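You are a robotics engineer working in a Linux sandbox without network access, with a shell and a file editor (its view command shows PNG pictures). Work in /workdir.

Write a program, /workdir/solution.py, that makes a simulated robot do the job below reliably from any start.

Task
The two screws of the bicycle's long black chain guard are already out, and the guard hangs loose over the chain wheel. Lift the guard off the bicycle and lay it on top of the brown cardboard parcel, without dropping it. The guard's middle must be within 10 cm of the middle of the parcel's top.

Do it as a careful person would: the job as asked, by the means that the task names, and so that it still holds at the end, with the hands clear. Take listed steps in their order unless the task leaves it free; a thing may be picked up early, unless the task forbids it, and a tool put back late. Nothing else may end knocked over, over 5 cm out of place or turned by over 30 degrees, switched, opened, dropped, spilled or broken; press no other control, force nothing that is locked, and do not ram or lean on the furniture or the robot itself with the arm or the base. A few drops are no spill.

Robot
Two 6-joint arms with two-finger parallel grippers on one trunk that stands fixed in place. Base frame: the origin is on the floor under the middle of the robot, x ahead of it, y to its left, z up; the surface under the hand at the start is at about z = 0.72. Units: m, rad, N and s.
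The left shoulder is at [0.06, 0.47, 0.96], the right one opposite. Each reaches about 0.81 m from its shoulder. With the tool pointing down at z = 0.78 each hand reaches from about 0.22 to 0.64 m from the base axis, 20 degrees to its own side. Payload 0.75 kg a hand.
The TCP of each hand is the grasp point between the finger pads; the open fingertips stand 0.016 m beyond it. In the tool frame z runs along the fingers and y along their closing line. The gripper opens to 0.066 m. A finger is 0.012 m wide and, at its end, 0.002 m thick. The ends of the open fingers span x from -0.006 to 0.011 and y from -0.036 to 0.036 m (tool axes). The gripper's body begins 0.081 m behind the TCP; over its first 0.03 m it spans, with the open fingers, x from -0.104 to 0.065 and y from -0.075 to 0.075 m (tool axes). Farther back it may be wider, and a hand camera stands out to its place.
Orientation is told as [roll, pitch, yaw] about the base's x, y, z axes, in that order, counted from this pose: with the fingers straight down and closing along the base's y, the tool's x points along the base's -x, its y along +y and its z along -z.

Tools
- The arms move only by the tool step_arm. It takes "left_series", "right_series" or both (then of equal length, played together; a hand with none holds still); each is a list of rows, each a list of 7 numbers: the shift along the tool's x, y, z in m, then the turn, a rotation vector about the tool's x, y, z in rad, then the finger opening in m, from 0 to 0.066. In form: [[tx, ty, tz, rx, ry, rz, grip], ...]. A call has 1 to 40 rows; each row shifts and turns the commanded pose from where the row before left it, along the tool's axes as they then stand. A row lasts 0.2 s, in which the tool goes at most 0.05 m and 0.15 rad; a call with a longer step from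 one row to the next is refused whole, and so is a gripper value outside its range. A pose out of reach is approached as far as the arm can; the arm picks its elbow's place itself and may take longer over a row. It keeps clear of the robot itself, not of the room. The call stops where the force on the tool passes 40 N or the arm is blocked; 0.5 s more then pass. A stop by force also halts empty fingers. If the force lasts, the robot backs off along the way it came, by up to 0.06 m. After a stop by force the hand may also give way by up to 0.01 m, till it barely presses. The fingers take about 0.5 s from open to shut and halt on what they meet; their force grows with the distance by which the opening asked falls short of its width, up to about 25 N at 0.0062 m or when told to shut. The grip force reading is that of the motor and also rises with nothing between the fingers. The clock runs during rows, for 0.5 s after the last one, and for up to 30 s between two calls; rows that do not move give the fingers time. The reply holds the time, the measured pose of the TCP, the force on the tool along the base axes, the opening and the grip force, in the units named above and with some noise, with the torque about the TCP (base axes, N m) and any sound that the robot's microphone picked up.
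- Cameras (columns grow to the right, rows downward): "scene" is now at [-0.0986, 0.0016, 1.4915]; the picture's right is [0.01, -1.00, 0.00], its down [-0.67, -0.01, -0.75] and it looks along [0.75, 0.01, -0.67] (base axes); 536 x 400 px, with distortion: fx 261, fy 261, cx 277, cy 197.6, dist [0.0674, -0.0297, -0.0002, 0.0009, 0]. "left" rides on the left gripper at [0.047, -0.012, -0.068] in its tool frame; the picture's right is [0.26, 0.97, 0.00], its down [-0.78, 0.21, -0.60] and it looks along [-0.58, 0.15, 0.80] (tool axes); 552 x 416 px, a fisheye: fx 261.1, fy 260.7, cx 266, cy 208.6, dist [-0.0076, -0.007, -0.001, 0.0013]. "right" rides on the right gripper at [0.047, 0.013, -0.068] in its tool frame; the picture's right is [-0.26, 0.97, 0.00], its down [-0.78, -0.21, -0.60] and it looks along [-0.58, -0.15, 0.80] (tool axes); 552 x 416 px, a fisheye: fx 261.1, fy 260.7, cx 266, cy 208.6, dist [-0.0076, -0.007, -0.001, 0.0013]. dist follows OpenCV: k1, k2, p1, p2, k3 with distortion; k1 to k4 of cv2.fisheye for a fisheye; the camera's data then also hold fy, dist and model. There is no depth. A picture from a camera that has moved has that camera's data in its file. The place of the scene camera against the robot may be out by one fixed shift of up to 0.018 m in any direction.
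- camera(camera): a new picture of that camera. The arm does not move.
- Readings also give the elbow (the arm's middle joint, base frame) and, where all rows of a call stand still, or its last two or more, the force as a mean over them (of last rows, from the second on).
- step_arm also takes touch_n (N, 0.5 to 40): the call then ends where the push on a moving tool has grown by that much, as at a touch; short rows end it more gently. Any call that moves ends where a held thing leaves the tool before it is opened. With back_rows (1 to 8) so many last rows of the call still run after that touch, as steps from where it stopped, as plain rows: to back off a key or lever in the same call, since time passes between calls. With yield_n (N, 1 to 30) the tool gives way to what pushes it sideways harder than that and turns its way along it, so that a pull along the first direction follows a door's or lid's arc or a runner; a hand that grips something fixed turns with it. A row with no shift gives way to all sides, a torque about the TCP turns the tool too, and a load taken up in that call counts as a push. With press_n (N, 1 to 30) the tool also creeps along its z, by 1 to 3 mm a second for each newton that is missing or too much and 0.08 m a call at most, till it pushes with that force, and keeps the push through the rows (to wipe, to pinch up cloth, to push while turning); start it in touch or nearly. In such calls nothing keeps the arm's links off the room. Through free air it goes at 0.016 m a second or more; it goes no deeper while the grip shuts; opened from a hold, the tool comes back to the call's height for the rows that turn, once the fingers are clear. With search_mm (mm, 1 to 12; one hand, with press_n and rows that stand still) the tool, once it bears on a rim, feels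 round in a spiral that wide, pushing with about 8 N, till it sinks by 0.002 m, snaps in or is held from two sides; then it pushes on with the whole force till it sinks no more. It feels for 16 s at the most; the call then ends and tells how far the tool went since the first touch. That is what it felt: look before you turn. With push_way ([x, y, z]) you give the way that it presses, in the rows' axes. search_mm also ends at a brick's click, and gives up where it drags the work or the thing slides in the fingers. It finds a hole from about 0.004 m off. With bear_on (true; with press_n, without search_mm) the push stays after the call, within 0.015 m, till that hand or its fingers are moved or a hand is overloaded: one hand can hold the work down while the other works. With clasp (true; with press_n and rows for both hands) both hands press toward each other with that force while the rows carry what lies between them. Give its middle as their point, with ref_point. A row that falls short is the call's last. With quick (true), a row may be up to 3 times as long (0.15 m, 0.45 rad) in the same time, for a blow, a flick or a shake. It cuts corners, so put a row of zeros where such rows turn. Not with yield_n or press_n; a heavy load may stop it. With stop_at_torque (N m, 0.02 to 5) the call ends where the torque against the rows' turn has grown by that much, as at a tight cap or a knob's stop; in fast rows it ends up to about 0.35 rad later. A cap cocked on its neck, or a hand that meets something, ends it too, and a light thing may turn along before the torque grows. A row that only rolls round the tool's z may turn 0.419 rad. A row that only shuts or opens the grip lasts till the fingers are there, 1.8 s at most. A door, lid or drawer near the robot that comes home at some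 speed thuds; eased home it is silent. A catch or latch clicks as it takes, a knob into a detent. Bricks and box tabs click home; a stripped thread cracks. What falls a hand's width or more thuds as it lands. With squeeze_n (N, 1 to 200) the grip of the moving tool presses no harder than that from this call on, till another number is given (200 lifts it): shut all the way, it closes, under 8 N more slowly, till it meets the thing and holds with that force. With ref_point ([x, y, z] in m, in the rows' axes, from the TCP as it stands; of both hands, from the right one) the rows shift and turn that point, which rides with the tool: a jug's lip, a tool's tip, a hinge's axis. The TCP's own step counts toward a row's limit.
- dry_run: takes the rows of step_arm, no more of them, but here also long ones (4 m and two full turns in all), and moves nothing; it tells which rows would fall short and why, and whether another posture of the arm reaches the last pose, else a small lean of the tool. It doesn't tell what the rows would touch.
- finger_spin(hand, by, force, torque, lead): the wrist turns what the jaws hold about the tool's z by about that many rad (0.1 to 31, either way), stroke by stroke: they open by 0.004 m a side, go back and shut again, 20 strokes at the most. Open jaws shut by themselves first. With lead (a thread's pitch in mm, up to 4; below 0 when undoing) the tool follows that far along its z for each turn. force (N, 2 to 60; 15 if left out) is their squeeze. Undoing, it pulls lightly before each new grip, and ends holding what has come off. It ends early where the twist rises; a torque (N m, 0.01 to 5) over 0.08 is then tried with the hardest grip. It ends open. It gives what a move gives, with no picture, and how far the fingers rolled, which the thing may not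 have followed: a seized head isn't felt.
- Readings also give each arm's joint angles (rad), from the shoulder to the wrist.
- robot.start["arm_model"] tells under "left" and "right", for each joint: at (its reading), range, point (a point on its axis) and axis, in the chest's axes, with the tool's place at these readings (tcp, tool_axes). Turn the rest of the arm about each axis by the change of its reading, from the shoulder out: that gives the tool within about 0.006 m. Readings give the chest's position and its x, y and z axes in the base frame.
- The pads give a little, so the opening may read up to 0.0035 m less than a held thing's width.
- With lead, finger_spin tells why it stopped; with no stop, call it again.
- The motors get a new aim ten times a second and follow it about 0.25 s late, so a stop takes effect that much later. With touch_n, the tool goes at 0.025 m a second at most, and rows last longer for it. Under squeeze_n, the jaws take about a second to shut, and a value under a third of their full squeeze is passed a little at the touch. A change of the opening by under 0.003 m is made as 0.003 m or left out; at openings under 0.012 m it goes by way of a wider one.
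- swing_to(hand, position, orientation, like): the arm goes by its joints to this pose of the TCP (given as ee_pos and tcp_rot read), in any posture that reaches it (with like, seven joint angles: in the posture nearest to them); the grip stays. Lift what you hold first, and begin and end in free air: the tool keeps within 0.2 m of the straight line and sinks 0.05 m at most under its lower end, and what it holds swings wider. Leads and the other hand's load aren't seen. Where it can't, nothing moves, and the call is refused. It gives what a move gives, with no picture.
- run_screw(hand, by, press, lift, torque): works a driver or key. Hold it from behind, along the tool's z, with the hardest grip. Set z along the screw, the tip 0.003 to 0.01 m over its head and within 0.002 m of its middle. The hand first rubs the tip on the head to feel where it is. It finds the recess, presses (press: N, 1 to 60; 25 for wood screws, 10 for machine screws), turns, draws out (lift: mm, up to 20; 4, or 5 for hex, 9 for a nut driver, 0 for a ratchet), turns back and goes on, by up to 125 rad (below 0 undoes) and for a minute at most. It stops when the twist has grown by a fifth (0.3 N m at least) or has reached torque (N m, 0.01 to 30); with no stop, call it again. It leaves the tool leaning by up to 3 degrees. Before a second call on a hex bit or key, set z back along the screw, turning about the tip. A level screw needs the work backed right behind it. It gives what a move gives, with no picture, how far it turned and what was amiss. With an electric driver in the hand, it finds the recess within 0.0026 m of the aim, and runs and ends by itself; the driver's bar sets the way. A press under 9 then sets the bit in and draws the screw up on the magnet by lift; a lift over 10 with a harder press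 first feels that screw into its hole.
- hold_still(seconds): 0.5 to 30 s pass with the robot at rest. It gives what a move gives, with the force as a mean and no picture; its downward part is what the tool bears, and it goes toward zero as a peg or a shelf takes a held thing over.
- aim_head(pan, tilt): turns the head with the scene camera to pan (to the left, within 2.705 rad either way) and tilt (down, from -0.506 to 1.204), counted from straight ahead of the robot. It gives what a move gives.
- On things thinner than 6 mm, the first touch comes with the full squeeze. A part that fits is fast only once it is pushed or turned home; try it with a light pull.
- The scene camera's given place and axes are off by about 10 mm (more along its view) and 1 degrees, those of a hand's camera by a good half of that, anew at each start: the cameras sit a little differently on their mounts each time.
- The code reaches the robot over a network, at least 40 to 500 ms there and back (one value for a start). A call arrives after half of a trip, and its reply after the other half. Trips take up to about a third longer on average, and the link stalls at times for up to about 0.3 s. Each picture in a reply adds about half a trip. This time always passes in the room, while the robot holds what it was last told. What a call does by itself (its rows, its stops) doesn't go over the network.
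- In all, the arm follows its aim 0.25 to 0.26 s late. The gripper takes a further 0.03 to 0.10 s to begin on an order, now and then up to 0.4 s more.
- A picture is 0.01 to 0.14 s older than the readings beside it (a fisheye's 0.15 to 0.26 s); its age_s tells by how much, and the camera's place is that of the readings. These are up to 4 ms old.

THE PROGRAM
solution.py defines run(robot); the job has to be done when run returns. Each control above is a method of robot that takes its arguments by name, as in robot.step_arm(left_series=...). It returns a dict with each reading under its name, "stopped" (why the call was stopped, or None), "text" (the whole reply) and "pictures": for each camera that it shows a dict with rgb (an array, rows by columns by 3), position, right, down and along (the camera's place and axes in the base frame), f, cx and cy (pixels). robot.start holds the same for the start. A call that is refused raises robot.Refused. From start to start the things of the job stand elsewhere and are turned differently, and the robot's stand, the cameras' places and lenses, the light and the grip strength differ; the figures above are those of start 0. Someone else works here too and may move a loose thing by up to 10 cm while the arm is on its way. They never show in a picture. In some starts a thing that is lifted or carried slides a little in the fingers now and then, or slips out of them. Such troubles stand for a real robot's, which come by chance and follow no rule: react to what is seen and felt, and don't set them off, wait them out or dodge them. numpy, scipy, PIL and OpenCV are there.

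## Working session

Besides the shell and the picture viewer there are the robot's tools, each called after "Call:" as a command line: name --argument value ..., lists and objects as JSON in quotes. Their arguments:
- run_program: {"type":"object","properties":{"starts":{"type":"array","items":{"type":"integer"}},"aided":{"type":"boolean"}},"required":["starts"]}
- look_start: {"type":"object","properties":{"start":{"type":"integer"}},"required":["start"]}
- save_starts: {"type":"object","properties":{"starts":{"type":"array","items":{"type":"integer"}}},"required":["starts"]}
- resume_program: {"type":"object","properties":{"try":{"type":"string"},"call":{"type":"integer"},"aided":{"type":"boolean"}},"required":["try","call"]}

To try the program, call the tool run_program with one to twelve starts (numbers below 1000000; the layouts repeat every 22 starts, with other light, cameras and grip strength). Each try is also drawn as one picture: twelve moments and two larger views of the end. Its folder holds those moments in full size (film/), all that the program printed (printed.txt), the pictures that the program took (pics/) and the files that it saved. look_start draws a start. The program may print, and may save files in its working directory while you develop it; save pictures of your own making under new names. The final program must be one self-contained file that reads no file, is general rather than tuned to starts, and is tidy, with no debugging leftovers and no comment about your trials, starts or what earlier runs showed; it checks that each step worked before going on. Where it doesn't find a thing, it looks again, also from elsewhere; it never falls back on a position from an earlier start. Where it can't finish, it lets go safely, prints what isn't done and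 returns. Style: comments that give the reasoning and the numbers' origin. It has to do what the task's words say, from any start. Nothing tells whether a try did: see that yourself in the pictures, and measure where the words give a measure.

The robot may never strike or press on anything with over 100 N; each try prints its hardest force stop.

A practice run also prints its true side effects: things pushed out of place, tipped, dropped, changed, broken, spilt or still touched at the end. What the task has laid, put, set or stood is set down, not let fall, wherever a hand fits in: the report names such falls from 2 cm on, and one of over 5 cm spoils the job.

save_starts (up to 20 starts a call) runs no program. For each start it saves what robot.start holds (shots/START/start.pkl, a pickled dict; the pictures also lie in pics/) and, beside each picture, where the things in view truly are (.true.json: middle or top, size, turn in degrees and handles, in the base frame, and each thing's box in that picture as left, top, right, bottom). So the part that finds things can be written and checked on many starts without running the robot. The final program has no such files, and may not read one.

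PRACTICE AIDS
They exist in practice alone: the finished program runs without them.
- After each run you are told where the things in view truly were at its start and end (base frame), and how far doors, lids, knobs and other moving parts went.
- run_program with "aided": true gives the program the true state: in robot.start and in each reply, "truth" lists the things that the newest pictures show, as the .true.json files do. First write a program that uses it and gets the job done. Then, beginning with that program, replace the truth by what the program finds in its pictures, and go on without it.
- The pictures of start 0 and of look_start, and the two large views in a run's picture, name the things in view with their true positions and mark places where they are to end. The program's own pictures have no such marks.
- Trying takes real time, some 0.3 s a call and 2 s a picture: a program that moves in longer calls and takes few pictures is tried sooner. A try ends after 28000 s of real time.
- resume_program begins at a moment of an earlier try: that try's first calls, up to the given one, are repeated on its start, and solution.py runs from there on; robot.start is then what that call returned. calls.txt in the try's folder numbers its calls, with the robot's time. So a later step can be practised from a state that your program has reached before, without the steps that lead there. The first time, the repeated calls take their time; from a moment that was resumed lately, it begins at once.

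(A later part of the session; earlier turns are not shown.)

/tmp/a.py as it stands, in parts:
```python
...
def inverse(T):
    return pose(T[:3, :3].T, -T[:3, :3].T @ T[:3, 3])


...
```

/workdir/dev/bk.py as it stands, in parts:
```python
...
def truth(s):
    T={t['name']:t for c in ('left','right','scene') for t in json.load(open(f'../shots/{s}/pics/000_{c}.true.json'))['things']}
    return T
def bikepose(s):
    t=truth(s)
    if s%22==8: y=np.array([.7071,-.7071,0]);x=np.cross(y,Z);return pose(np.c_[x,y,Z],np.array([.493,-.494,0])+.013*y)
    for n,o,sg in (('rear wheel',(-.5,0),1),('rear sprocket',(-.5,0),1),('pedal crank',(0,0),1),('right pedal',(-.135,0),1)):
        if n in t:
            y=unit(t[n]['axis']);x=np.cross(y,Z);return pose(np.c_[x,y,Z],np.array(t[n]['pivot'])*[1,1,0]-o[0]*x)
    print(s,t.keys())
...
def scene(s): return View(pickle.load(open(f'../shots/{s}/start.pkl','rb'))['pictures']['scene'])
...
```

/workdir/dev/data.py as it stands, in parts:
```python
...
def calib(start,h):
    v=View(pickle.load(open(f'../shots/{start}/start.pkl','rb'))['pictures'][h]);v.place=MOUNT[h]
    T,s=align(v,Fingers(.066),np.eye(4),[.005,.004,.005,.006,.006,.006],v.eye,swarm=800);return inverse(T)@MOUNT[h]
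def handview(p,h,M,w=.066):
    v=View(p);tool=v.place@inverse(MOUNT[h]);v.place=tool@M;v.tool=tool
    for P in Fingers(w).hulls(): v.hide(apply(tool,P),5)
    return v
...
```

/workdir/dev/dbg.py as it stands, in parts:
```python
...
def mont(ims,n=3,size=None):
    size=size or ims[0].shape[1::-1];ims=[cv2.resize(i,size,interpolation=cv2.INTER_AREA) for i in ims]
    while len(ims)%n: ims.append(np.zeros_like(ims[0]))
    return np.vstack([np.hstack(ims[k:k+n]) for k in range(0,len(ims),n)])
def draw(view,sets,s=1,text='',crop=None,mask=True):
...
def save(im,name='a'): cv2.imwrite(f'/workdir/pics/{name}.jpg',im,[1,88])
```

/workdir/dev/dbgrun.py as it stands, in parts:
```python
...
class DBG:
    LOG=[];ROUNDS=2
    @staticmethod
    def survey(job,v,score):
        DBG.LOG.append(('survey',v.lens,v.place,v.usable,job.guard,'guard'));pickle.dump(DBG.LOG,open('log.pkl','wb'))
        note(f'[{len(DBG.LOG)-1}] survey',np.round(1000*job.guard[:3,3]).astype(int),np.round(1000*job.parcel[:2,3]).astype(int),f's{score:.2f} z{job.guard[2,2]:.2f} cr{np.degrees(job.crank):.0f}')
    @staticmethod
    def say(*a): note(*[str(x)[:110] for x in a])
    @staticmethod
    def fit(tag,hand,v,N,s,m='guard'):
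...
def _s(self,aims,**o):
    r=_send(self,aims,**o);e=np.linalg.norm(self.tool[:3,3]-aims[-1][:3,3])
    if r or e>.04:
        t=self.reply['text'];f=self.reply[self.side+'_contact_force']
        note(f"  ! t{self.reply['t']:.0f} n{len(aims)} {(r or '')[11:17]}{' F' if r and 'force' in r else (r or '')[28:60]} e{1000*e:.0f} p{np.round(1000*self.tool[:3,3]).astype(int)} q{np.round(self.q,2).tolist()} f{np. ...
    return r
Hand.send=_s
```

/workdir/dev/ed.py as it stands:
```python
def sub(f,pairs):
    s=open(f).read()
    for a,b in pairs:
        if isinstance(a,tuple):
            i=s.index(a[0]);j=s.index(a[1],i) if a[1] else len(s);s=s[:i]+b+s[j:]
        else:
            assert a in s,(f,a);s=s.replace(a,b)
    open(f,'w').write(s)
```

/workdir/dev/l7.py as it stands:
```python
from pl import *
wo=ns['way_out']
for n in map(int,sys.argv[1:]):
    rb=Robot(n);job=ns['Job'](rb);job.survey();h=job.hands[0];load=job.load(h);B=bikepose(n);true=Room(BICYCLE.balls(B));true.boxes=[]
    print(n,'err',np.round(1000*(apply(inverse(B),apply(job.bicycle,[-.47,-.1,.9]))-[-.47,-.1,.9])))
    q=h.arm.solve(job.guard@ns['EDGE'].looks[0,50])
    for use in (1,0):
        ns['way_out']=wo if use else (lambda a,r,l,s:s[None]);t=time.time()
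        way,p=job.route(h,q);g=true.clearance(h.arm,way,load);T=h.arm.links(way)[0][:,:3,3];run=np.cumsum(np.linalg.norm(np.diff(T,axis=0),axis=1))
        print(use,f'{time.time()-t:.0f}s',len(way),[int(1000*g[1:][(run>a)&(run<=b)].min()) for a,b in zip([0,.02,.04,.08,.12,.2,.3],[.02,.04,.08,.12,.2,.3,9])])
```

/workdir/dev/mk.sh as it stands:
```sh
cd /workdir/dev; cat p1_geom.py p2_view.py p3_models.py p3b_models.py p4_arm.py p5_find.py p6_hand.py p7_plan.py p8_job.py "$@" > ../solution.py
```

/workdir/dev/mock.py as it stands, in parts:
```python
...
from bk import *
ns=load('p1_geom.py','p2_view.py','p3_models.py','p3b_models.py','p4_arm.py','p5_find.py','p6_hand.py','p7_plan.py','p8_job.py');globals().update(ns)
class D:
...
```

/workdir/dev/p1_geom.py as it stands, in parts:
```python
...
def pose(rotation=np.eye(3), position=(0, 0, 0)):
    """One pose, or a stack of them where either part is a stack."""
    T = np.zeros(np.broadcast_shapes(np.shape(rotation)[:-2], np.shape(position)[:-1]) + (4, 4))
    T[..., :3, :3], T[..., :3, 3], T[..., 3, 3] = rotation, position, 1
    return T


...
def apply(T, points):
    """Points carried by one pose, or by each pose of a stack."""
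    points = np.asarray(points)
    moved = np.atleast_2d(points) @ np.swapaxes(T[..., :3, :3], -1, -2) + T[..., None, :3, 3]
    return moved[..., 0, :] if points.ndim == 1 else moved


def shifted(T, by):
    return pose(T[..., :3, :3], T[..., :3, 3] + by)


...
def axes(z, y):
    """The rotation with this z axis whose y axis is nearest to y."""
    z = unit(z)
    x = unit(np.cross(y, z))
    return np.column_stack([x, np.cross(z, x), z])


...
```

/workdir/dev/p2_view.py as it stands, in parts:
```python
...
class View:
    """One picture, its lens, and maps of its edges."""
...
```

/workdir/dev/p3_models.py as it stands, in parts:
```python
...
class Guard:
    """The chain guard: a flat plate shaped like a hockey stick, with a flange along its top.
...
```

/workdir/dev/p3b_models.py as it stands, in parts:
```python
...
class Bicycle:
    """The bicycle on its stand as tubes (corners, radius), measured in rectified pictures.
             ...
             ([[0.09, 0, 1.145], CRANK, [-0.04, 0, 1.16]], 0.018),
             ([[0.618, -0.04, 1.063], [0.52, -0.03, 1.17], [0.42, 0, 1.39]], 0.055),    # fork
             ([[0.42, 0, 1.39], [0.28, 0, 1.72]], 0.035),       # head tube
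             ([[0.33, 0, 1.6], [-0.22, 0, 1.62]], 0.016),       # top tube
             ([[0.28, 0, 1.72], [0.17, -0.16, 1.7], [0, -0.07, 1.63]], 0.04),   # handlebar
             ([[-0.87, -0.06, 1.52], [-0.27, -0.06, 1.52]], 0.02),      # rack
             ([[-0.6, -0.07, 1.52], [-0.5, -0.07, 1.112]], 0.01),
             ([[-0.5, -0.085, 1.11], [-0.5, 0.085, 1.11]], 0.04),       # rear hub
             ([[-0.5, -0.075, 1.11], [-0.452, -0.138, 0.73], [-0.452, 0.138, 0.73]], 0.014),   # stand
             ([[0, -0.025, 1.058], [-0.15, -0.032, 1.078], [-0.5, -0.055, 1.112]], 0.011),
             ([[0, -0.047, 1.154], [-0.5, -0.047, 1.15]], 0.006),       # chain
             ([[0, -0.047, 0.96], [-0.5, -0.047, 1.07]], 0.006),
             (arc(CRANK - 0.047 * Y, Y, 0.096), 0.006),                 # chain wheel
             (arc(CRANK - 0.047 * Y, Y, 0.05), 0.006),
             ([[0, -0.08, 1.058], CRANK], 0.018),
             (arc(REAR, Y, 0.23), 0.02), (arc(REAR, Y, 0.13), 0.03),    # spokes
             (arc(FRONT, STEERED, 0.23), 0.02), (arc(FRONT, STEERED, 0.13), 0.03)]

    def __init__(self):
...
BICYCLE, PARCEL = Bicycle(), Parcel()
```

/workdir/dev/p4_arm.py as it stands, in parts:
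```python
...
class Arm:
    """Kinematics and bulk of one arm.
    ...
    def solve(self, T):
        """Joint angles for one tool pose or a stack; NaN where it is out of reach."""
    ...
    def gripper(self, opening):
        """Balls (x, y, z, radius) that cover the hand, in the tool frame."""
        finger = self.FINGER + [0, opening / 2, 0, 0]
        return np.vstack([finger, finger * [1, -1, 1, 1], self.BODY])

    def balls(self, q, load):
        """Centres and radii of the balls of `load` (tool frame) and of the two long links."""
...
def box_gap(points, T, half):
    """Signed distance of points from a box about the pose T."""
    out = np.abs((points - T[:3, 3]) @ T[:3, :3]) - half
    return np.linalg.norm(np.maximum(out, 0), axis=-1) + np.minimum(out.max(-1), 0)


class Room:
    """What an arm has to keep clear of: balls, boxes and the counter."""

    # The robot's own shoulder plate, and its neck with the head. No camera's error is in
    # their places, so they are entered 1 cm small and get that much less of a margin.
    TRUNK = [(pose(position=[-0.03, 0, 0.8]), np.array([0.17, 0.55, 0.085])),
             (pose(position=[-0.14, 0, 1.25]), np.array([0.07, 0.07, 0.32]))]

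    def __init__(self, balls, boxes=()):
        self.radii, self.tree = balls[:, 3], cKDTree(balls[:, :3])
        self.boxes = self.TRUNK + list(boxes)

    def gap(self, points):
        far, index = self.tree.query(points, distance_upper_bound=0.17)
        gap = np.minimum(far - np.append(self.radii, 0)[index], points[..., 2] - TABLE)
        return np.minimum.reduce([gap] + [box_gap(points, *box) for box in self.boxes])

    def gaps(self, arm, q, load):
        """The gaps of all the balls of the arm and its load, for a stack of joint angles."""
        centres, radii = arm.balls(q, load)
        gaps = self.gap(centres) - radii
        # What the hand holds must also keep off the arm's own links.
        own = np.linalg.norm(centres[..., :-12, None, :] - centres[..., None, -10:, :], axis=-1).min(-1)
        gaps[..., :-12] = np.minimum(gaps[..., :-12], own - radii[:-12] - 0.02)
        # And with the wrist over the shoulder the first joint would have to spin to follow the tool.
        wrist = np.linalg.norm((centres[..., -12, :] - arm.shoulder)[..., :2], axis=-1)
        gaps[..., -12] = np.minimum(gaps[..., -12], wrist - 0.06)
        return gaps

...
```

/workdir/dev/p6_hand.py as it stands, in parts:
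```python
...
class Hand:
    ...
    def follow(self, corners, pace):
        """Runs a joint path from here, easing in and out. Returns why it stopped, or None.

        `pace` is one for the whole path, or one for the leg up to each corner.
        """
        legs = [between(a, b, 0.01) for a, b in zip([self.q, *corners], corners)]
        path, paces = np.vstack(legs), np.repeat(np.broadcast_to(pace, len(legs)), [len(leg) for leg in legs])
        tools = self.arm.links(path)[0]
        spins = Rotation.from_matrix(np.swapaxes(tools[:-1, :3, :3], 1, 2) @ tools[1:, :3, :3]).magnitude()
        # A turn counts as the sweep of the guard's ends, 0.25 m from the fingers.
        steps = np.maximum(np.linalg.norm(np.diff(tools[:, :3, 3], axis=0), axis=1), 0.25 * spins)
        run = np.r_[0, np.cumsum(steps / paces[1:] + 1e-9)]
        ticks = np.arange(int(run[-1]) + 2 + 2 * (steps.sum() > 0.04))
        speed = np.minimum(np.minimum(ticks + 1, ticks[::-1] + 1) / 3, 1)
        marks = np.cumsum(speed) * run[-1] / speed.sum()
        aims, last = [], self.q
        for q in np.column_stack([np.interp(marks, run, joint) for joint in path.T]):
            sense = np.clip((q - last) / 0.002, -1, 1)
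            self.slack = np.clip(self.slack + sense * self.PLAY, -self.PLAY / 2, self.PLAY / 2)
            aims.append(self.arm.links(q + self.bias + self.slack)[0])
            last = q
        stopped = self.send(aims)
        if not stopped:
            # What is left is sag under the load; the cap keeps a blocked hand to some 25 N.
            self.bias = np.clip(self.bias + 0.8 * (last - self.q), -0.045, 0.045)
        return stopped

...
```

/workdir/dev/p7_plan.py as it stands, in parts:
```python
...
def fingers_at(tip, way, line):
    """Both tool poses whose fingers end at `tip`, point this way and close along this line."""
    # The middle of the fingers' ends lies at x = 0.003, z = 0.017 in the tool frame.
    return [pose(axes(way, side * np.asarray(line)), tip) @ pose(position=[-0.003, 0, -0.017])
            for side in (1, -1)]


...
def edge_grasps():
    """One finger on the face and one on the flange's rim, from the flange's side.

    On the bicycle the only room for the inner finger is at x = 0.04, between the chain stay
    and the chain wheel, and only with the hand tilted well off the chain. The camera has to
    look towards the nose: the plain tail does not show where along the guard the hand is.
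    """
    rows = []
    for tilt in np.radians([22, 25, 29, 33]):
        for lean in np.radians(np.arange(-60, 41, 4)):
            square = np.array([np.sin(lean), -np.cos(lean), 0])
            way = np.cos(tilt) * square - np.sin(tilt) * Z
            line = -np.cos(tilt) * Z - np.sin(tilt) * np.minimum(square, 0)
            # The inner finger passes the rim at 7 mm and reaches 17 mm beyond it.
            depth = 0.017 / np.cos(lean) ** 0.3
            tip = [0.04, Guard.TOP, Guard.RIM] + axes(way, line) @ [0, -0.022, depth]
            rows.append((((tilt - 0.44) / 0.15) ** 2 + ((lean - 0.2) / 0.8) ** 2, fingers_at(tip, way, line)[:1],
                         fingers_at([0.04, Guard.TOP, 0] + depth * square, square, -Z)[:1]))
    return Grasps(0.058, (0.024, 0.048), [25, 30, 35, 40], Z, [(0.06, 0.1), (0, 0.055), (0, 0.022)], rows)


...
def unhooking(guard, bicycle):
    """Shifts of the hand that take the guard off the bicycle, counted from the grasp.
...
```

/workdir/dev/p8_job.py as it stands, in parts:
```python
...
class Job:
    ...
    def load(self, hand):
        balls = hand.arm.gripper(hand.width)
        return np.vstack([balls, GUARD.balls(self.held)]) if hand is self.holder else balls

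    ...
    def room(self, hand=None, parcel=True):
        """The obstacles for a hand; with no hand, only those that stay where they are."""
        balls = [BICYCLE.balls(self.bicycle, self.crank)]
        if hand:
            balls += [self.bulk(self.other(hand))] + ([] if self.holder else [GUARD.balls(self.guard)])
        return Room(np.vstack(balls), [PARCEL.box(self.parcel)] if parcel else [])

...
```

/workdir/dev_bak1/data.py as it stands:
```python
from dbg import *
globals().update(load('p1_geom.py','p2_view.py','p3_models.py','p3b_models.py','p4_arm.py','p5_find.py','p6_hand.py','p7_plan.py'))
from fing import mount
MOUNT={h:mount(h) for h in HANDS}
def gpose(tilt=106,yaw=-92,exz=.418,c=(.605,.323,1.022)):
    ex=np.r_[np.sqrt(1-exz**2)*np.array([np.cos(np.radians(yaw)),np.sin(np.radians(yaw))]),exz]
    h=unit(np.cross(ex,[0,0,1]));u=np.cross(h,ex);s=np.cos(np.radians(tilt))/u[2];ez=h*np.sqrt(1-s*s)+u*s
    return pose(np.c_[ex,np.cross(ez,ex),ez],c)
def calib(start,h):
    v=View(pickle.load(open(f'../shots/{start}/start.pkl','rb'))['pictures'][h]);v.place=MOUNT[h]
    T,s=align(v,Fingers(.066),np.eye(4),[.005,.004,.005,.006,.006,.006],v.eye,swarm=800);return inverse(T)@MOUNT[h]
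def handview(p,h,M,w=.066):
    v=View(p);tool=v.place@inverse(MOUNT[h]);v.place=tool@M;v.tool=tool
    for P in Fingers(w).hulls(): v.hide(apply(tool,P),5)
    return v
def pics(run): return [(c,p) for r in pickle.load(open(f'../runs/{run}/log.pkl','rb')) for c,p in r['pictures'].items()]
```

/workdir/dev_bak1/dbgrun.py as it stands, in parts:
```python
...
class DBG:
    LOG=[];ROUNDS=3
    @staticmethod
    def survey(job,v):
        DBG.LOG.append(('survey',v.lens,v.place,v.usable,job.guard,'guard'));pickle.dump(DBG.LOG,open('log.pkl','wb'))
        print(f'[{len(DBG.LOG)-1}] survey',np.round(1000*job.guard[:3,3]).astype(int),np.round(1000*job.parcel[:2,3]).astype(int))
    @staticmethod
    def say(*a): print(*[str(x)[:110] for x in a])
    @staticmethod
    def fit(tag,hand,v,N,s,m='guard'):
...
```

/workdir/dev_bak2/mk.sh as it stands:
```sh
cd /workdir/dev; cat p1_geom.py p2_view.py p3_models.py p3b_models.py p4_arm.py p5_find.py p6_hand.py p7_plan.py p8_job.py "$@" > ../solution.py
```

```bash
cd /workdir/dev; cat > l7b.py <<'EOF'
from pl import *
import re
o=pickle.load(open('../runs/046_start0/probe.pkl','rb'));arm=Arm('right')
R=[]
for q,t in o:
    c,r=arm.balls(q,arm.gripper(.058));g=box_gap(c,*Room.TRUNK[0])-r-.01
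    R.append((g.min(),"body" in t,g.argmin(),c[g.argmin()]))
R.sort(key=lambda r:r[0]);print(' '.join(f'{1000*g:.0f}{"X" if b else ""}:{i}' for g,b,i,c in R))
print([(int(1000*g),np.round(c,2).tolist()) for g,b,i,c in R if (b and g>.02) or (not b and g<.002)])
B=bikepose(7);G=B@Bicycle.HANGING;arm=Arm('left');room=Room(BICYCLE.balls(B,Bicycle.PEDAL));out=unhooking(G,B)
for tilt in np.radians([22,29,36]):
    for lean in np.radians([28,36,44,52,60]):
        square=np.array([np.sin(lean),-np.cos(lean),0]);way=np.cos(tilt)*square-np.sin(tilt)*Z;line=-np.cos(tilt)*Z-np.sin(tilt)*np.minimum(square,0)
        depth=.017/np.cos(lean)**.3;tip=[.04,Guard.TOP,Guard.RIM]+axes(way,line)@[0,-.022,depth];T=G@fingers_at(tip,way,line)[0]
        q=arm.solve(np.stack([T,*[shifted(T,b) for b in out]]))
        if np.isnan(q).any(): print(np.degrees([tilt,lean]).round(),'nan');continue
        g=room.gaps(arm,q[0],arm.gripper(.058))
        print(np.degrees([tilt,lean]).round(),q[[0,3,4,5],2].round(2),q[0,3:].round(2),'fing',(1000*g[:5]).round(),(1000*g[5:10]).round(),'body',int(1000*g[10:].min()),g[10:].argmin())
EOF
OMP_NUM_THREADS=1 python3 l7b.py
```

```text
-9X:8 -9:5 -9X:3 -9X:5 -9:19 -9X:8 -8X:20 -8X:19 -8X:3 -7X:10 -6X:0 -6X:19 -6X:3 -5X:19 -5X:20 -5X:19 -4X:19 -4X:20 -2:19 -2X:14 -2X:18 -2X:19 -1X:20 0:19 0:19 1X:20 1X:19 2:4 2:19 3:20 4X:10 4X:10 4:5 5X:14 6:5 6:19 7:19 7:14 8:19 8X:14 8:19 9X:19 9X:14 9:14 9X:14 10X:7 10X:5 10X:20 10:19 10X:20 11X:8 11:19 12X:14 12:20 13X:20 13:19 14:20 14:3 15:14 15:19 15:19 15:20 15X:19 15:20 15X:10 16:8 17:19 17:10 18:20 18:0 19X:20 19:5 19:20 19:5 20:20 20:7 21:14 22X:19 23:7 23:20 23:20 23:20 24:20 24:19 25:14 25:0 25:19 25:8 26:19 26:19 26:3 27:14 27:14 30:19 30:0 30:10 31:20 31:19 32:14 32:19 32:19 32:20 32:20 32:19 32X:20 33:14 33:20 33X:18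 34:19 34:19 34:8 35:20 36:20 36:3 36:14 36:10 37:10 37:10 37:3 38:14 38:17 39:20 39:19 40:5 40:10 41:14 42:20 42:20 43:14 43:19 43:14 43:20 43:20 43:19 44:19 44:14 45:10 45:19 45:3 45:14 46:2 47:19 48:14 48:19 48:19 49:20 49:4 49:19 50:10 50:20
[(-9, [0.11, -0.23, 0.89]), (-9, [0.16, -0.29, 0.92]), (-2, [0.18, -0.25, 0.85]), (0, [0.12, -0.49, 0.93]), (0, [0.18, -0.54, 0.9]), (1, [0.17, -0.26, 0.9]), (22, [0.19, -0.59, 0.86]), (32, [0.2, -0.54, 0.88]), (33, [0.2, -0.58, 0.89])]
[22. 28.] [1.13 0.89 0.8  0.8 ] [-0.97  0.68  0.43] fing [ 6. 14. 25. 14. 11.] [35. 43. 52. 65. 82.] body 11 4
[22. 36.] [1.27 1.07 1.   1.  ] [-1.24  0.53  0.73] fing [ 5. 14. 18. 17. 14.] [36. 43. 51. 64. 81.] body 11 4
[22. 44.] [1.37 1.2  1.14 1.15] [-1.65  0.45  1.16] fing [ 5. 14. 16. 21. 18.] [36. 43. 51. 63. 79.] body 13 4
[22. 52.] [1.44 1.29 1.24 1.25] [-2.1   0.47  1.65] fing [ 4. 14. 14. 13. 18.] [38. 43. 50. 61. 77.] body 18 4
[22. 60.] [1.48 1.35 1.31 1.32] [-2.45  0.56  2.05] fing [ 3. 13. 11.  8. 11.] [39. 44. 50. 60. 75.] body 11 4
[29. 28.] [1.1  0.86 0.76 0.74] [-1.14  0.78  0.53] fing [ 8. 15. 26. 17. 19.] [30. 38. 48. 61. 79.] body 23 4
[29. 36.] [1.23 1.03 0.96 0.94] [-1.38  0.67  0.8 ] fing [ 7. 16. 20. 20. 21.] [30. 38. 47. 60. 78.] body 23 4
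[29. 44.] [1.32 1.15 1.09 1.08] [-1.69  0.61  1.14] fing [ 6. 16. 18. 23. 24.] [31. 38. 46. 58. 76.] body 24 4
[29. 52.] [1.39 1.24 1.18 1.18] [-2.01  0.62  1.5 ] fing [ 6. 15. 16. 18. 28.] [33. 38. 46. 57. 69.] body 27 4
[29. 60.] [1.43 1.29 1.24 1.25] [-2.28  0.68  1.83] fing [ 5. 15. 13. 12. 17.] [35. 40. 46. 53. 66.] body 21 4
[36. 28.] [1.05 0.79 0.68 0.64] [-1.27  0.89  0.58] fing [ 9. 16. 26. 21. 26.] [24. 33. 43. 52. 70.] body 34 4
[36. 36.] [1.17 0.96 0.88 0.86] [-1.47  0.8   0.81] fing [ 9. 17. 27. 24. 28.] [24. 32. 42. 50. 67.] body 34 4
[36. 44.] [1.26 1.08 1.02 1.  ] [-1.7   0.76  1.07] fing [ 8. 17. 21. 26. 31.] [25. 32. 41. 47. 63.] body 35 4
[36. 52.] [1.32 1.16 1.1  1.09] [-1.94  0.76  1.36] fing [ 8. 17. 18. 22. 34.] [27. 33. 40. 44. 59.] body 38 4
[36. 60.] [1.35 1.21 1.16 1.15] [-2.15  0.81  1.64] fing [ 7. 16. 16. 17. 24.] [28. 35. 38. 43. 56.] body 32 4
```

```bash
cd /workdir/dev; python3 - <<'EOF'
from bk import *
arm=Arm('left')
for q in ([0.22,0.12,2.69,0.32,0.51,0.32],[0.43, 0.04, 2.72, 0.38, 0.39, 0.29]):
    c,r=arm.balls(np.array(q),arm.gripper(.058));g=box_gap(c,*Room.TRUNK[0])-r-.01;print((1000*g[:21]).round())
for s in (0,3,19):
    t=truth(s);B=bikepose(s)
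    for n in t:
        if 'bracket' in n or 'catch' in n or 'stand' in n or 'stirrup' in n: print(s,n,apply(inverse(B),t[n].get('centre') or t[n].get('middle')).round(3),t[n].get('size'))
t=truth(7);print({k:v for k,v in t['stand catch'].items()})
EOF
```

```text
[ 39.  38.  37.  34.  35.  63.  65.  67.  68.  70.  77.  66.  55.  44.
  33.  43.  60.  81.  98. 126.   8.]
[ 52.  50.  48.  43.  41.  65.  65.  65.  62.  60.  61.  55.  49.  43.
  37.  34.  51.  73.  93. 122.   0.]
0 rear guard bracket [-0.24  -0.063  1.11 ] None
0 rear brake stirrup [-0.145 -0.003  1.053] None
3 stand catch [-0.534 -0.082  1.092] None
3 rear guard bracket [-0.24  -0.063  1.11 ] None
19 stand catch [-0.534 -0.082  1.092] None
19 rear guard bracket [-0.24  -0.063  1.11 ] None
19 front brake stirrup [ 0.445 -0.023  1.407] None
{'name': 'stand catch', 'centre': [0.317, 0.432, 1.092], 'handles': [[0.304, 0.442, 1.092]], 'moves': 'turns', 'axis': [0.71, 0.71, 0.0], 'pivot': [0.32, 0.428, 1.105], 'now': -0.0, 'shut_open': [0.0, 90.0], 'box': [131, 203, 155, 221]}
```

```bash
cd /workdir/dev; cat > e1.py <<'EOF'
from ed import sub
sub('p4_arm.py',[(("    # The robot's own shoulder plate, and its neck","    def gap(self"),'''    # The robot's own shoulder plate, and its neck with the head.
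    TRUNK = [(pose(position=[-0.03, 0, 0.8]), np.array([0.18, 0.56, 0.095])),
             (pose(position=[-0.14, 0, 1.25]), np.array([0.08, 0.08, 0.33]))]

    def __init__(self, balls, boxes=()):
        self.radii, self.tree, self.boxes = balls[:, 3], cKDTree(balls[:, :3]), boxes

'''),("        gaps = self.gap(centres) - radii\n","""        # The robot blocks a move within 12 mm of its trunk; beyond that, knowing the trunk's
        # place exactly, it needs far less of a margin there than from what a camera has placed.
        trunk = np.minimum(*(box_gap(centres, *box) for box in self.TRUNK)) - radii
        gaps = np.minimum(self.gap(centres) - radii, 2.5 * (trunk - 0.012))
""")])
sub('p7_plan.py',[("np.arange(-60, 41, 4)","np.arange(-60, 57, 4)")])
EOF
python3 e1.py; python3 - <<'EOF'
from bk import *
import glob
L=pickle.load(open('../runs/045_start293/log.pkl','rb'))
ims=[]
B=shifted(bikepose(7),[0,-.012,0])
for i in (2,4):
    h,lens,place,us,N=L[i][:5];v=View(lens);v.place=place
    ims.append(draw(v,[],mask=False,s=1.3))
v=scene(0);print(truth(0)['rear guard bracket']['box']);x0,y0,x1,y1=truth(0)['rear guard bracket']['box']
im=cv2.imread('../shots/0/pics/000_scene.png')[y0-30:y1+30,x0-40:x1+40];ims.append(cv2.resize(cv2.convertScaleAbs(im,alpha=1.8),(717,540),interpolation=cv2.INTER_CUBIC))
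save(mont(ims,3,(560,420)))
EOF
```

```text
[126, 124, 136, 140]
```

View /workdir/pics/a.jpg

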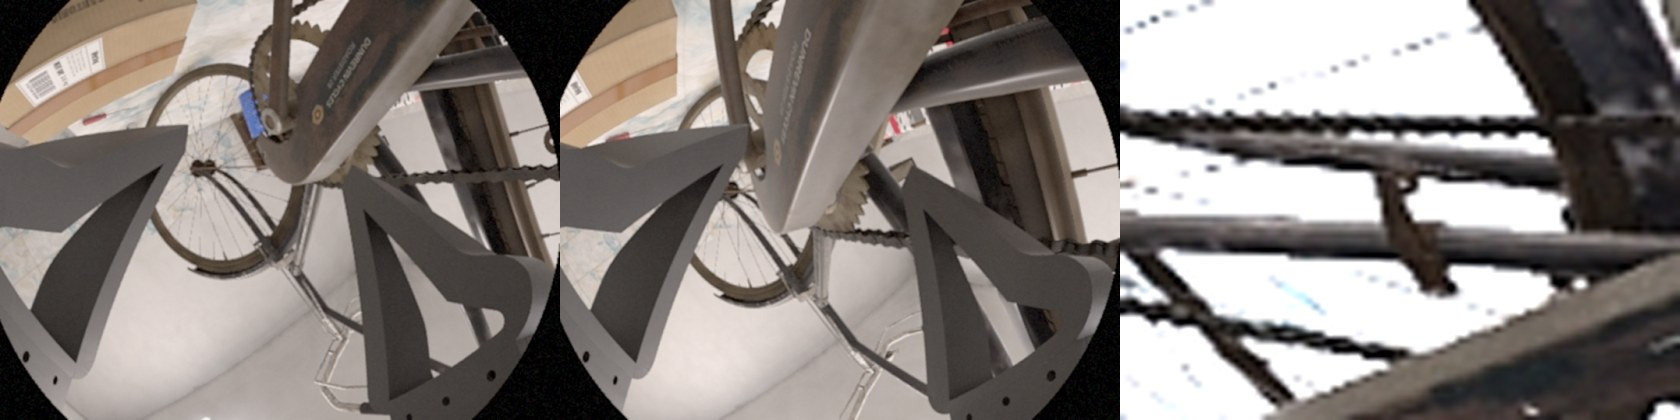

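```bash
cd /workdir/dev; cat > e1.py <<'EOF'
from ed import sub
sub('p3b_models.py',[("             ([[0, -0.047, 1.154],","             ([[-0.24, -0.04, 1.1], [-0.24, -0.078, 1.115]], 0.009),    # the guard's rear bracket\n             ([[0, -0.047, 1.154],")])
sub('p6_hand.py',[("""        if not stopped:
            # What is left""","""        if not stopped and np.linalg.norm(self.tool[:3, 3] - tools[-1, :3, 3]) > 0.06:
            return "it fell short"
        if not stopped:
            # What is left""")])
sub('dbgrun.py',[("e>.04","e>.06"),("'' if r else t[:200].replace('\\n',' '))",")")])
EOF
python3 e1.py; sed -i "s/for use in (1,0):/for use in (0,):/; /^wo=/d; s/ns\['way_out'\]=.*;t=time/t=time/; s/looks\[0,50\]/looks[0,58]/" l7.py; export OMP_NUM_THREADS=1; (W=1 python3 l7.py 7 29 205 > /tmp/a.txt & W=1 python3 l7.py 227 249 >/tmp/b.txt; wait); cat /tmp/a.txt /tmp/b.txt; python3 mock.py 7
```

```text
7 err [ -7. -13.  -0.]
(m12 -11/23 L18 > -11/10 L16 sp-2) 0 15s 162 [5, 6, 7, 9, 6, 15, 36]
29 err [  9. -14.   0.]
(m33 -13/8 L29 > -13/19 L25 sp3) 0 4s 281 [4, 2, -2, -3, 3, 11, 24]
205 err [-8. 16.  0.]
(m33 -11/20 L19 > -9/26 L16 sp3) 0 3s 218 [0, 0, 1, 6, 13, 17, 34]
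227 err [16. 12.  0.]
(m33 3/26 L17 > 3/28 L15 sp3) 0 4s 152 [1, 4, 7, 14, 22, 18, 22]
249 err [-5. -2.  0.]
(m33 -6/20 L19 > -6/23 L17 sp-3) 0 6s 215 [9, 15, 14, 15, 25, 30, 40]
7: pick left E 54 [5.5 6.  6.4 7. ] | (m22 -11/13 L17 > -11/16 L16 sp0) cost inf | meet 2.8 6 [[0.87, 0.13, 0.47], [-0.43, 0.68, 0.59], [-0.24, -0.72, 0.65], [0.39, 0.03, 1.21]] | cost 4.5 | place c4.5 off28 roll140 | place c4.1 off28 roll140 | rows 421 32s
```

```bash
cd /workdir/dev; sed -n 1,400p p2_view.py
```

```text
# ---------------------------------------------------------------- pictures

BINS = 16                                   # directions of an edge's bright side


class View:
    """One picture, its lens, and maps of its edges."""

    def __init__(self, picture):
        self.lens = picture
        frame = np.column_stack([picture["right"], picture["down"], picture["along"]])
        self.place = pose(Rotation.from_matrix(frame).as_matrix(), picture["position"])
        rgb = np.asarray(picture["rgb"], np.float32)
        self.height, self.width = rgb.shape[:2]
        self.usable = np.zeros(rgb.shape[:2], np.uint8)
        self.usable[2:-2, 2:-2] = 1
        if picture.get("model") == "fisheye":   # its picture is black beyond 285 px
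            v, u = np.indices(rgb.shape[:2])
            self.usable[np.hypot(u - picture["cx"], v - picture["cy"]) > 278] = 0
        # The counter is white marble, so the brightest tenth gives exposure and colour cast.
        grey = rgb.mean(2)
        white = rgb[grey >= np.percentile(grey[self.usable > 0], 90)].mean(0)
        self.colour = cv2.GaussianBlur(rgb / (white + 1), (0, 0), 1.0)
        self.grey = self.colour.mean(2)
        # Cardboard: red exceeds blue by 0.11 to 0.17 of the sum, and green lies half way.
        red, green, blue = np.moveaxis(self.colour, -1, 0)
        warmth = (red - blue) / (3 * self.grey + 0.05)
        self.cardboard = (np.clip((warmth - 0.05) / 0.04, 0, 1) * (self.grey > 0.24)
                          * (np.abs(green - 0.55 * red - 0.45 * blue) < 0.27 * (red - blue)))
        # Gold on black: a spot, under 30 px wide, that is warmer than all around it.
        spots = cv2.morphologyEx(cv2.GaussianBlur(red - blue, (0, 0), 2), cv2.MORPH_TOPHAT, np.ones((31, 31)))
        self.gold = cv2.GaussianBlur(np.clip(spots / 0.06, 0, 1), (0, 0), 3)
        # The root lifts the weak edges between black parts.
        lifted = np.sqrt(self.grey + 0.01)
        self.slope = [cv2.Sobel(lifted, cv2.CV_32F, *d, scale=1 / 8) for d in ((1, 0), (0, 1))]
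        self.fields = {}

    @property
    def eye(self):
        return self.place[:3, 3]

    def project(self, points):
        """Pixels of base-frame points; what the lens cannot see lands far outside."""
        k = self.lens["dist"]
        x, y, z = np.moveaxis((points - self.eye) @ self.place[:3, :3], -1, 0)
        if self.lens.get("model") == "fisheye":
            r = np.hypot(x, y) + 1e-9
            angle = np.minimum(np.arctan2(r, z), 1.5)
            a2 = angle * angle
            gain = angle * (1 + a2 * (k[0] + a2 * (k[1] + a2 * (k[2] + a2 * k[3])))) / r
            u, v = x * gain, y * gain
        else:
            z = np.maximum(z, 1e-3)
            x, y = x / z, y / z
            r2 = np.minimum(x * x + y * y, 2.5)     # the polynomial folds back farther out
            gain = 1 + r2 * (k[0] + r2 * (k[1] + r2 * k[4]))
            u = x * gain + 2 * k[2] * x * y + k[3] * (r2 + 2 * x * x)
            v = y * gain + 2 * k[3] * x * y + k[2] * (r2 + 2 * y * y)
        return np.stack([self.lens["f"] * u + self.lens["cx"],
                         self.lens["fy"] * v + self.lens["cy"]], -1)

    def rays(self, pixels):
        """Base-frame directions of pixels."""
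        lens = self.lens
        K = np.array([[lens["f"], 0, lens["cx"]], [0, lens["fy"], lens["cy"]], [0, 0, 1]])
        model = cv2.fisheye if lens.get("model") == "fisheye" else cv2
        flat = model.undistortPoints(np.asarray(pixels, float).reshape(-1, 1, 2), K,
                                     np.asarray(lens["dist"], float))[:, 0]
        return unit(np.column_stack([flat, np.ones(len(flat))])) @ self.place[:3, :3].T

    def cell(self, pixels):
        """Row and column of pixels; those outside fall on the unusable border."""
        return (np.clip(pixels[..., 1] + 0.5, 0, self.height - 1).astype(int),
                np.clip(pixels[..., 0] + 0.5, 0, self.width - 1).astype(int))

    def sees(self, points):
        return self.usable[self.cell(self.project(points))] > 0

    def bright(self, points):
        """The share of points that lie on something too bright to be black paint."""
        cells = self.cell(self.project(points))
        return (np.clip((self.grey[cells] - 0.45) * 5, 0, 1) * self.usable[cells]).mean(-1)

    def hide_balls(self, balls):
        """Marks balls, given as rows (x, y, z, radius), as blocking the view."""
        for ball, at in zip(balls, self.project(balls[:, :3])):
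            x, y, z = (ball[:3] - self.eye) @ self.place[:3, :3]
            if z > 0 and np.abs(at).max() < 2000:
                size = self.lens["f"] * ball[3] / np.linalg.norm([x, y, z])
                cv2.circle(self.usable, tuple(map(int, at)), int(size), 0, -1)
        self.fields = {}

    def hide(self, points, margin):
        """Marks the hull of these points, widened by margin (px), as blocking the view."""
        hull = cv2.convexHull(np.clip(self.project(points), -3000, 3000).astype(np.int32))
        cv2.fillConvexPoly(self.usable, hull, 0)
        cv2.polylines(self.usable, [hull], True, 0, 2 * margin)
        self.fields = {}

    def field(self, spread):
        """Per direction: how well an edge within about `spread` px supports an outline."""
        if not self.fields:
            gx, gy = self.slope
            size = np.hypot(gx, gy) + 1e-9
            v, u = np.indices(size.shape, np.float32)
            crest = np.ones(size.shape, bool)
            for side in (1, -1):
                crest &= size >= cv2.remap(size, u + side * gx / size, v + side * gy / size,
                                           cv2.INTER_LINEAR)
            # Saturating at a step of some 4 % of white makes faint and strong edges count alike.
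            strength = crest * self.usable * size ** 2 / (size ** 2 + 0.014 ** 2)
            bearing = np.arctan2(gy, gx)
            lobes = np.array([strength * np.exp(12 * (np.cos(bearing - b * 2 * np.pi / BINS) - 1))
                              for b in range(BINS)], np.float32)
            # The background is mostly, but not always, the brighter side.
            self.fields[0] = lobes + 0.6 * np.roll(lobes, BINS // 2, 0)
        if spread not in self.fields:
            lobes = np.array([cv2.GaussianBlur(m, (0, 0), spread) for m in self.fields[0]])
            lobes = np.minimum(lobes * spread * 2.5, 1)
            lobes -= 0.7 * lobes.mean(0)            # clutter fits every direction, so none
            lobes[:, self.usable == 0] = 0.15       # hidden parts speak neither for nor against
            self.fields[spread] = lobes
        return self.fields[spread]


def edge_strip(corners, outward, step):
    """Rows (point, direction, outward direction) along an edge of a model."""
    points, ahead = along(corners, step)
    out = outward(points, ahead) if callable(outward) else np.broadcast_to(outward, points.shape)
    return np.stack([points, ahead, out], 1)


def outline(view, edges, T):
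    """Pixels, outward normals and pixels per metre of model edges at one pose or a stack."""
    at = view.project(apply(T, edges[:, 0]))
    ahead = view.project(apply(T, edges[:, 0] + 1e-3 * edges[:, 1])) - at
    out = view.project(apply(T, edges[:, 0] + 1e-3 * edges[:, 2])) - at
    normal = unit(ahead[..., ::-1] * [1, -1])
    normal *= np.where((normal * out).sum(-1, keepdims=True) < 0, -1, 1)
    return at, normal, 1e3 * np.linalg.norm(ahead, axis=-1)


def bin_of(normal):
    return np.round(np.arctan2(normal[..., 1], normal[..., 0]) * BINS / 2 / np.pi).astype(int) % BINS


def thinned(view, edges, T, count):
    """At most `count` edge points in sight, spread evenly over the picture."""
    at, _, scale = outline(view, edges, T)
    run = np.cumsum(scale * view.usable[view.cell(at)])
    if run[-1] <= 0:
        return edges[:0]
    return edges[np.unique(np.searchsorted(run, (np.arange(count) + 0.5) * run[-1] / count))]


def leverage(view, edges, T, pivot):
    """Outline, and how many pixels each point moves outward per unit of each step of T."""
    at, normal, _ = outline(view, edges, T)
    moved = view.project(apply(nudged(T, 1e-4 * np.eye(6), pivot), edges[:, 0]))
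    return at, normal, ((moved - at) * normal).sum(-1).T / 1e-4


def nearest_edges(view, at, normal, reach):
    """Offset (px) along each normal of the best edge within reach, and its weight."""
    offsets = np.arange(-reach - 1, reach + 1.01, 0.5)
    tangent = normal[:, ::-1] * [1, -1]
    grid = (at[:, None, None] + offsets[:, None, None] * normal[:, None, None]
            + np.arange(-2, 3)[:, None] * tangent[:, None, None])
    gx, gy = (map_coordinates(s, [grid[..., 1], grid[..., 0]], order=1).mean(2) for s in view.slope)
    across = gx * normal[:, :1] + gy * normal[:, 1:]
    size = np.abs(across)
    before, peak, after = size[:, :-2], size[:, 1:-1], size[:, 2:]
    weight = (peak ** 2 / (peak ** 2 + 0.01 ** 2) * (peak >= before) * (peak >= after)
              * (peak / (np.hypot(gx, gy)[:, 1:-1] + 1e-9)) ** 8
              * np.where(across[:, 1:-1] > 0, 1, 0.7) * np.exp(-(offsets[1:-1] / reach) ** 2))
    best = np.arange(len(at)), weight.argmax(1)
    fine = 0.25 * (after - before)[best] / ((2 * peak - before - after)[best] + 1e-9)
    return offsets[1:-1][best[1]] + np.clip(fine, -0.25, 0.25), weight[best] * view.usable[view.cell(at)]


def align(view, model, T, doubt, pivot=np.zeros(3), spreads=(8, 5, 3, 2), swarm=2500):
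    """Moves a model from about T until its outline lies on the picture's edges.

    `doubt` holds the standard deviations of T (shift, turn about pivot; own axes). A swarm
    of poses is narrowed on ever sharper edge maps, which gets past the bicycle's many false
    edges; least squares then gives the last fraction of a pixel. Returns the pose and the
    share of the outline that edges bear out.
    """
    doubt, pivot = np.asarray(doubt, float), np.asarray(pivot, float)
    prior = np.diag(doubt ** -2.0)
    chance = np.random.default_rng(0)
    steps = chance.normal(size=(3 * swarm, 6)) * doubt
    steps[0] = 0
    best = steps[0]
    for spread in np.repeat(spreads, 2):
        now = nudged(T, best, pivot)
        edges = thinned(view, model.edges(apply(inverse(now), view.eye)), now, 110)
        if len(edges) < 12:
            return T, 0.0
        _, normal, lever = leverage(view, edges, now, pivot)
        poses = nudged(T, steps, pivot)
        cells = view.cell(view.project(apply(poses, edges[:, 0])))
        merit = view.field(spread)[(bin_of(normal), *cells)].mean(1)
        merit -= model.misfit(view, poses) + 0.004 * ((steps / doubt) ** 2).sum(1)
        leaders = steps[np.argsort(-merit)[:swarm // 40]]
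        best = leaders[0]
        # Offspring scatter such that their outlines move by about the present spread.
        scatter = np.linalg.inv(lever.T @ lever / len(lever) / (0.4 * spread) ** 2 + 4 * prior)
        steps = np.vstack([leaders, np.repeat(leaders, 40, 0)
                           + chance.normal(size=(40 * len(leaders), 6)) @ np.linalg.cholesky(scatter).T])
    for reach in (4, 3, 3, 2, 2, 2):
        now = nudged(T, best, pivot)
        edges = thinned(view, model.edges(apply(inverse(now), view.eye)), now, 250)
        if len(edges) < 12:
            return T, 0.0
        at, normal, lever = leverage(view, edges, now, pivot)
        offset, weight = nearest_edges(view, at, normal, reach)
        # Neighbouring points err together, so each counts as if it were 3 px uncertain.
        trust = lever.T * weight / (1 + (2 * offset / reach) ** 2) / 3.0 ** 2
        best = best + np.linalg.solve(trust @ lever + prior, trust @ offset - prior @ best)
    # A short piece of outline fits almost anywhere, so it counts as part of 180 px at least.
    length = np.minimum(np.linalg.norm(np.diff(at, axis=0), axis=1), 8).sum()
    return nudged(T, best, pivot), np.mean((weight > 0.25) & (np.abs(offset) < 1.5)) * min(length / 180, 1)
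```

```bash
cd /workdir/dev; python3 - <<'EOF'
from bk import *
ims=[]
for s in (7,29):
    st=pickle.load(open(f'../shots/{s}/start.pkl','rb'));v=handview(st['pictures']['left'],'left',calib(s,'left'));B=bikepose(s)
    b=BICYCLE.balls(B);b=b[(np.linalg.norm(b[:,:3]-v.eye,axis=1)<.35)]
    ims.append(draw(v,[(b[:,:3],(0,255,0))],mask=False,s=1.5))
save(mont(ims,2))
EOF
```

```text
(no output)
```

View /workdir/pics/a.jpg

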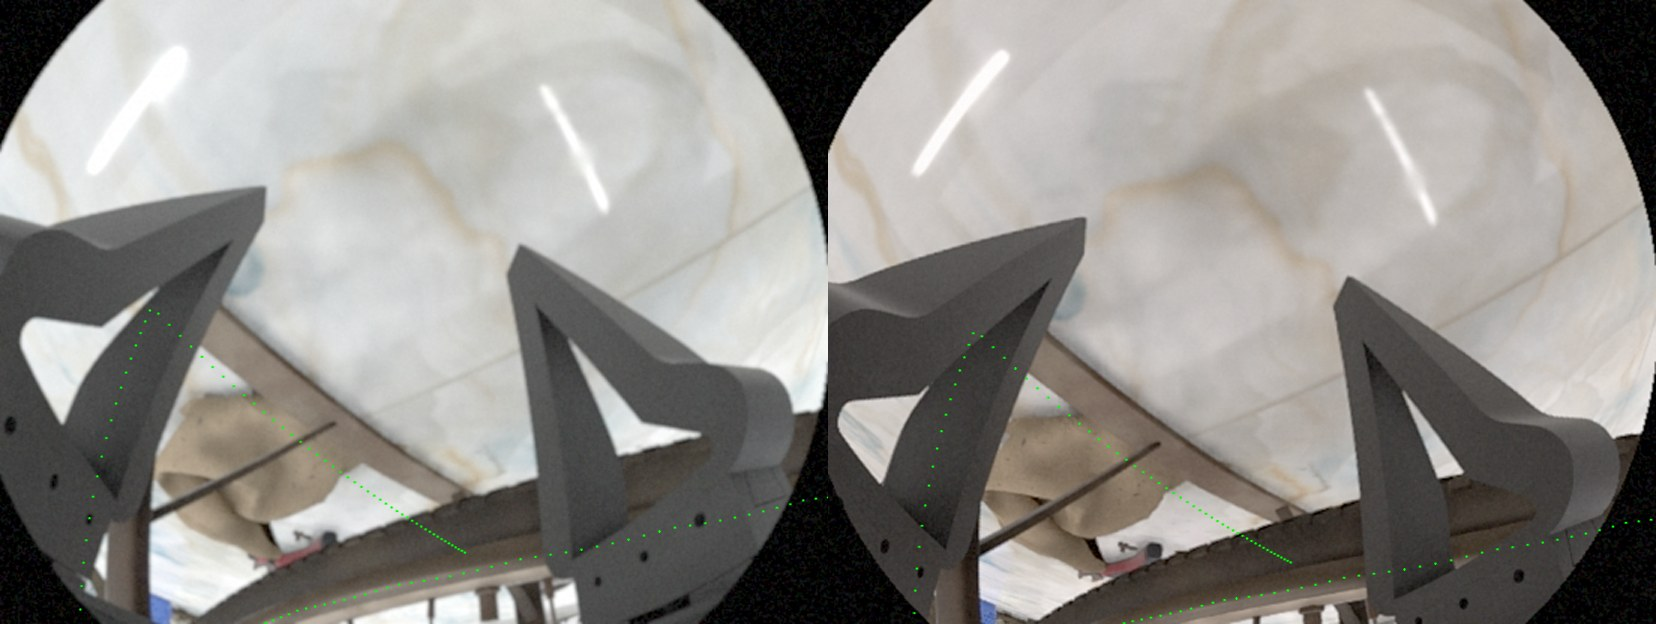

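```bash
cd /workdir/dev; cat > e1.py <<'EOF'
from ed import sub
sub('p3b_models.py',[("[[-0.5, -0.075, 1.11], [-0.452, -0.138, 0.73], [-0.452, 0.138, 0.73]], 0.014)","[[-0.5, -0.073, 1.11], [-0.463, -0.133, 0.73], [-0.463, 0.133, 0.73]], 0.012)")])
sub('dbgrun.py',[("ROUNDS=2","ROUNDS=3")])
EOF
python3 e1.py; sh mk.sh dbgrun.py; cat > d.sh <<'EOF'
r=$1; shift; for s in "$@"; do echo == $s; sed 's/stopped in row [0-9]* ([a-z]* hand): the force on the tool passed i/F/; s/\[\[.*\]\]//; s/  */ /g' /workdir/runs/${r}_start$s/dbg.txt | cut -c1-${W:-125} | head -${N:-45}; done
EOF
```

```text
(no output)
```

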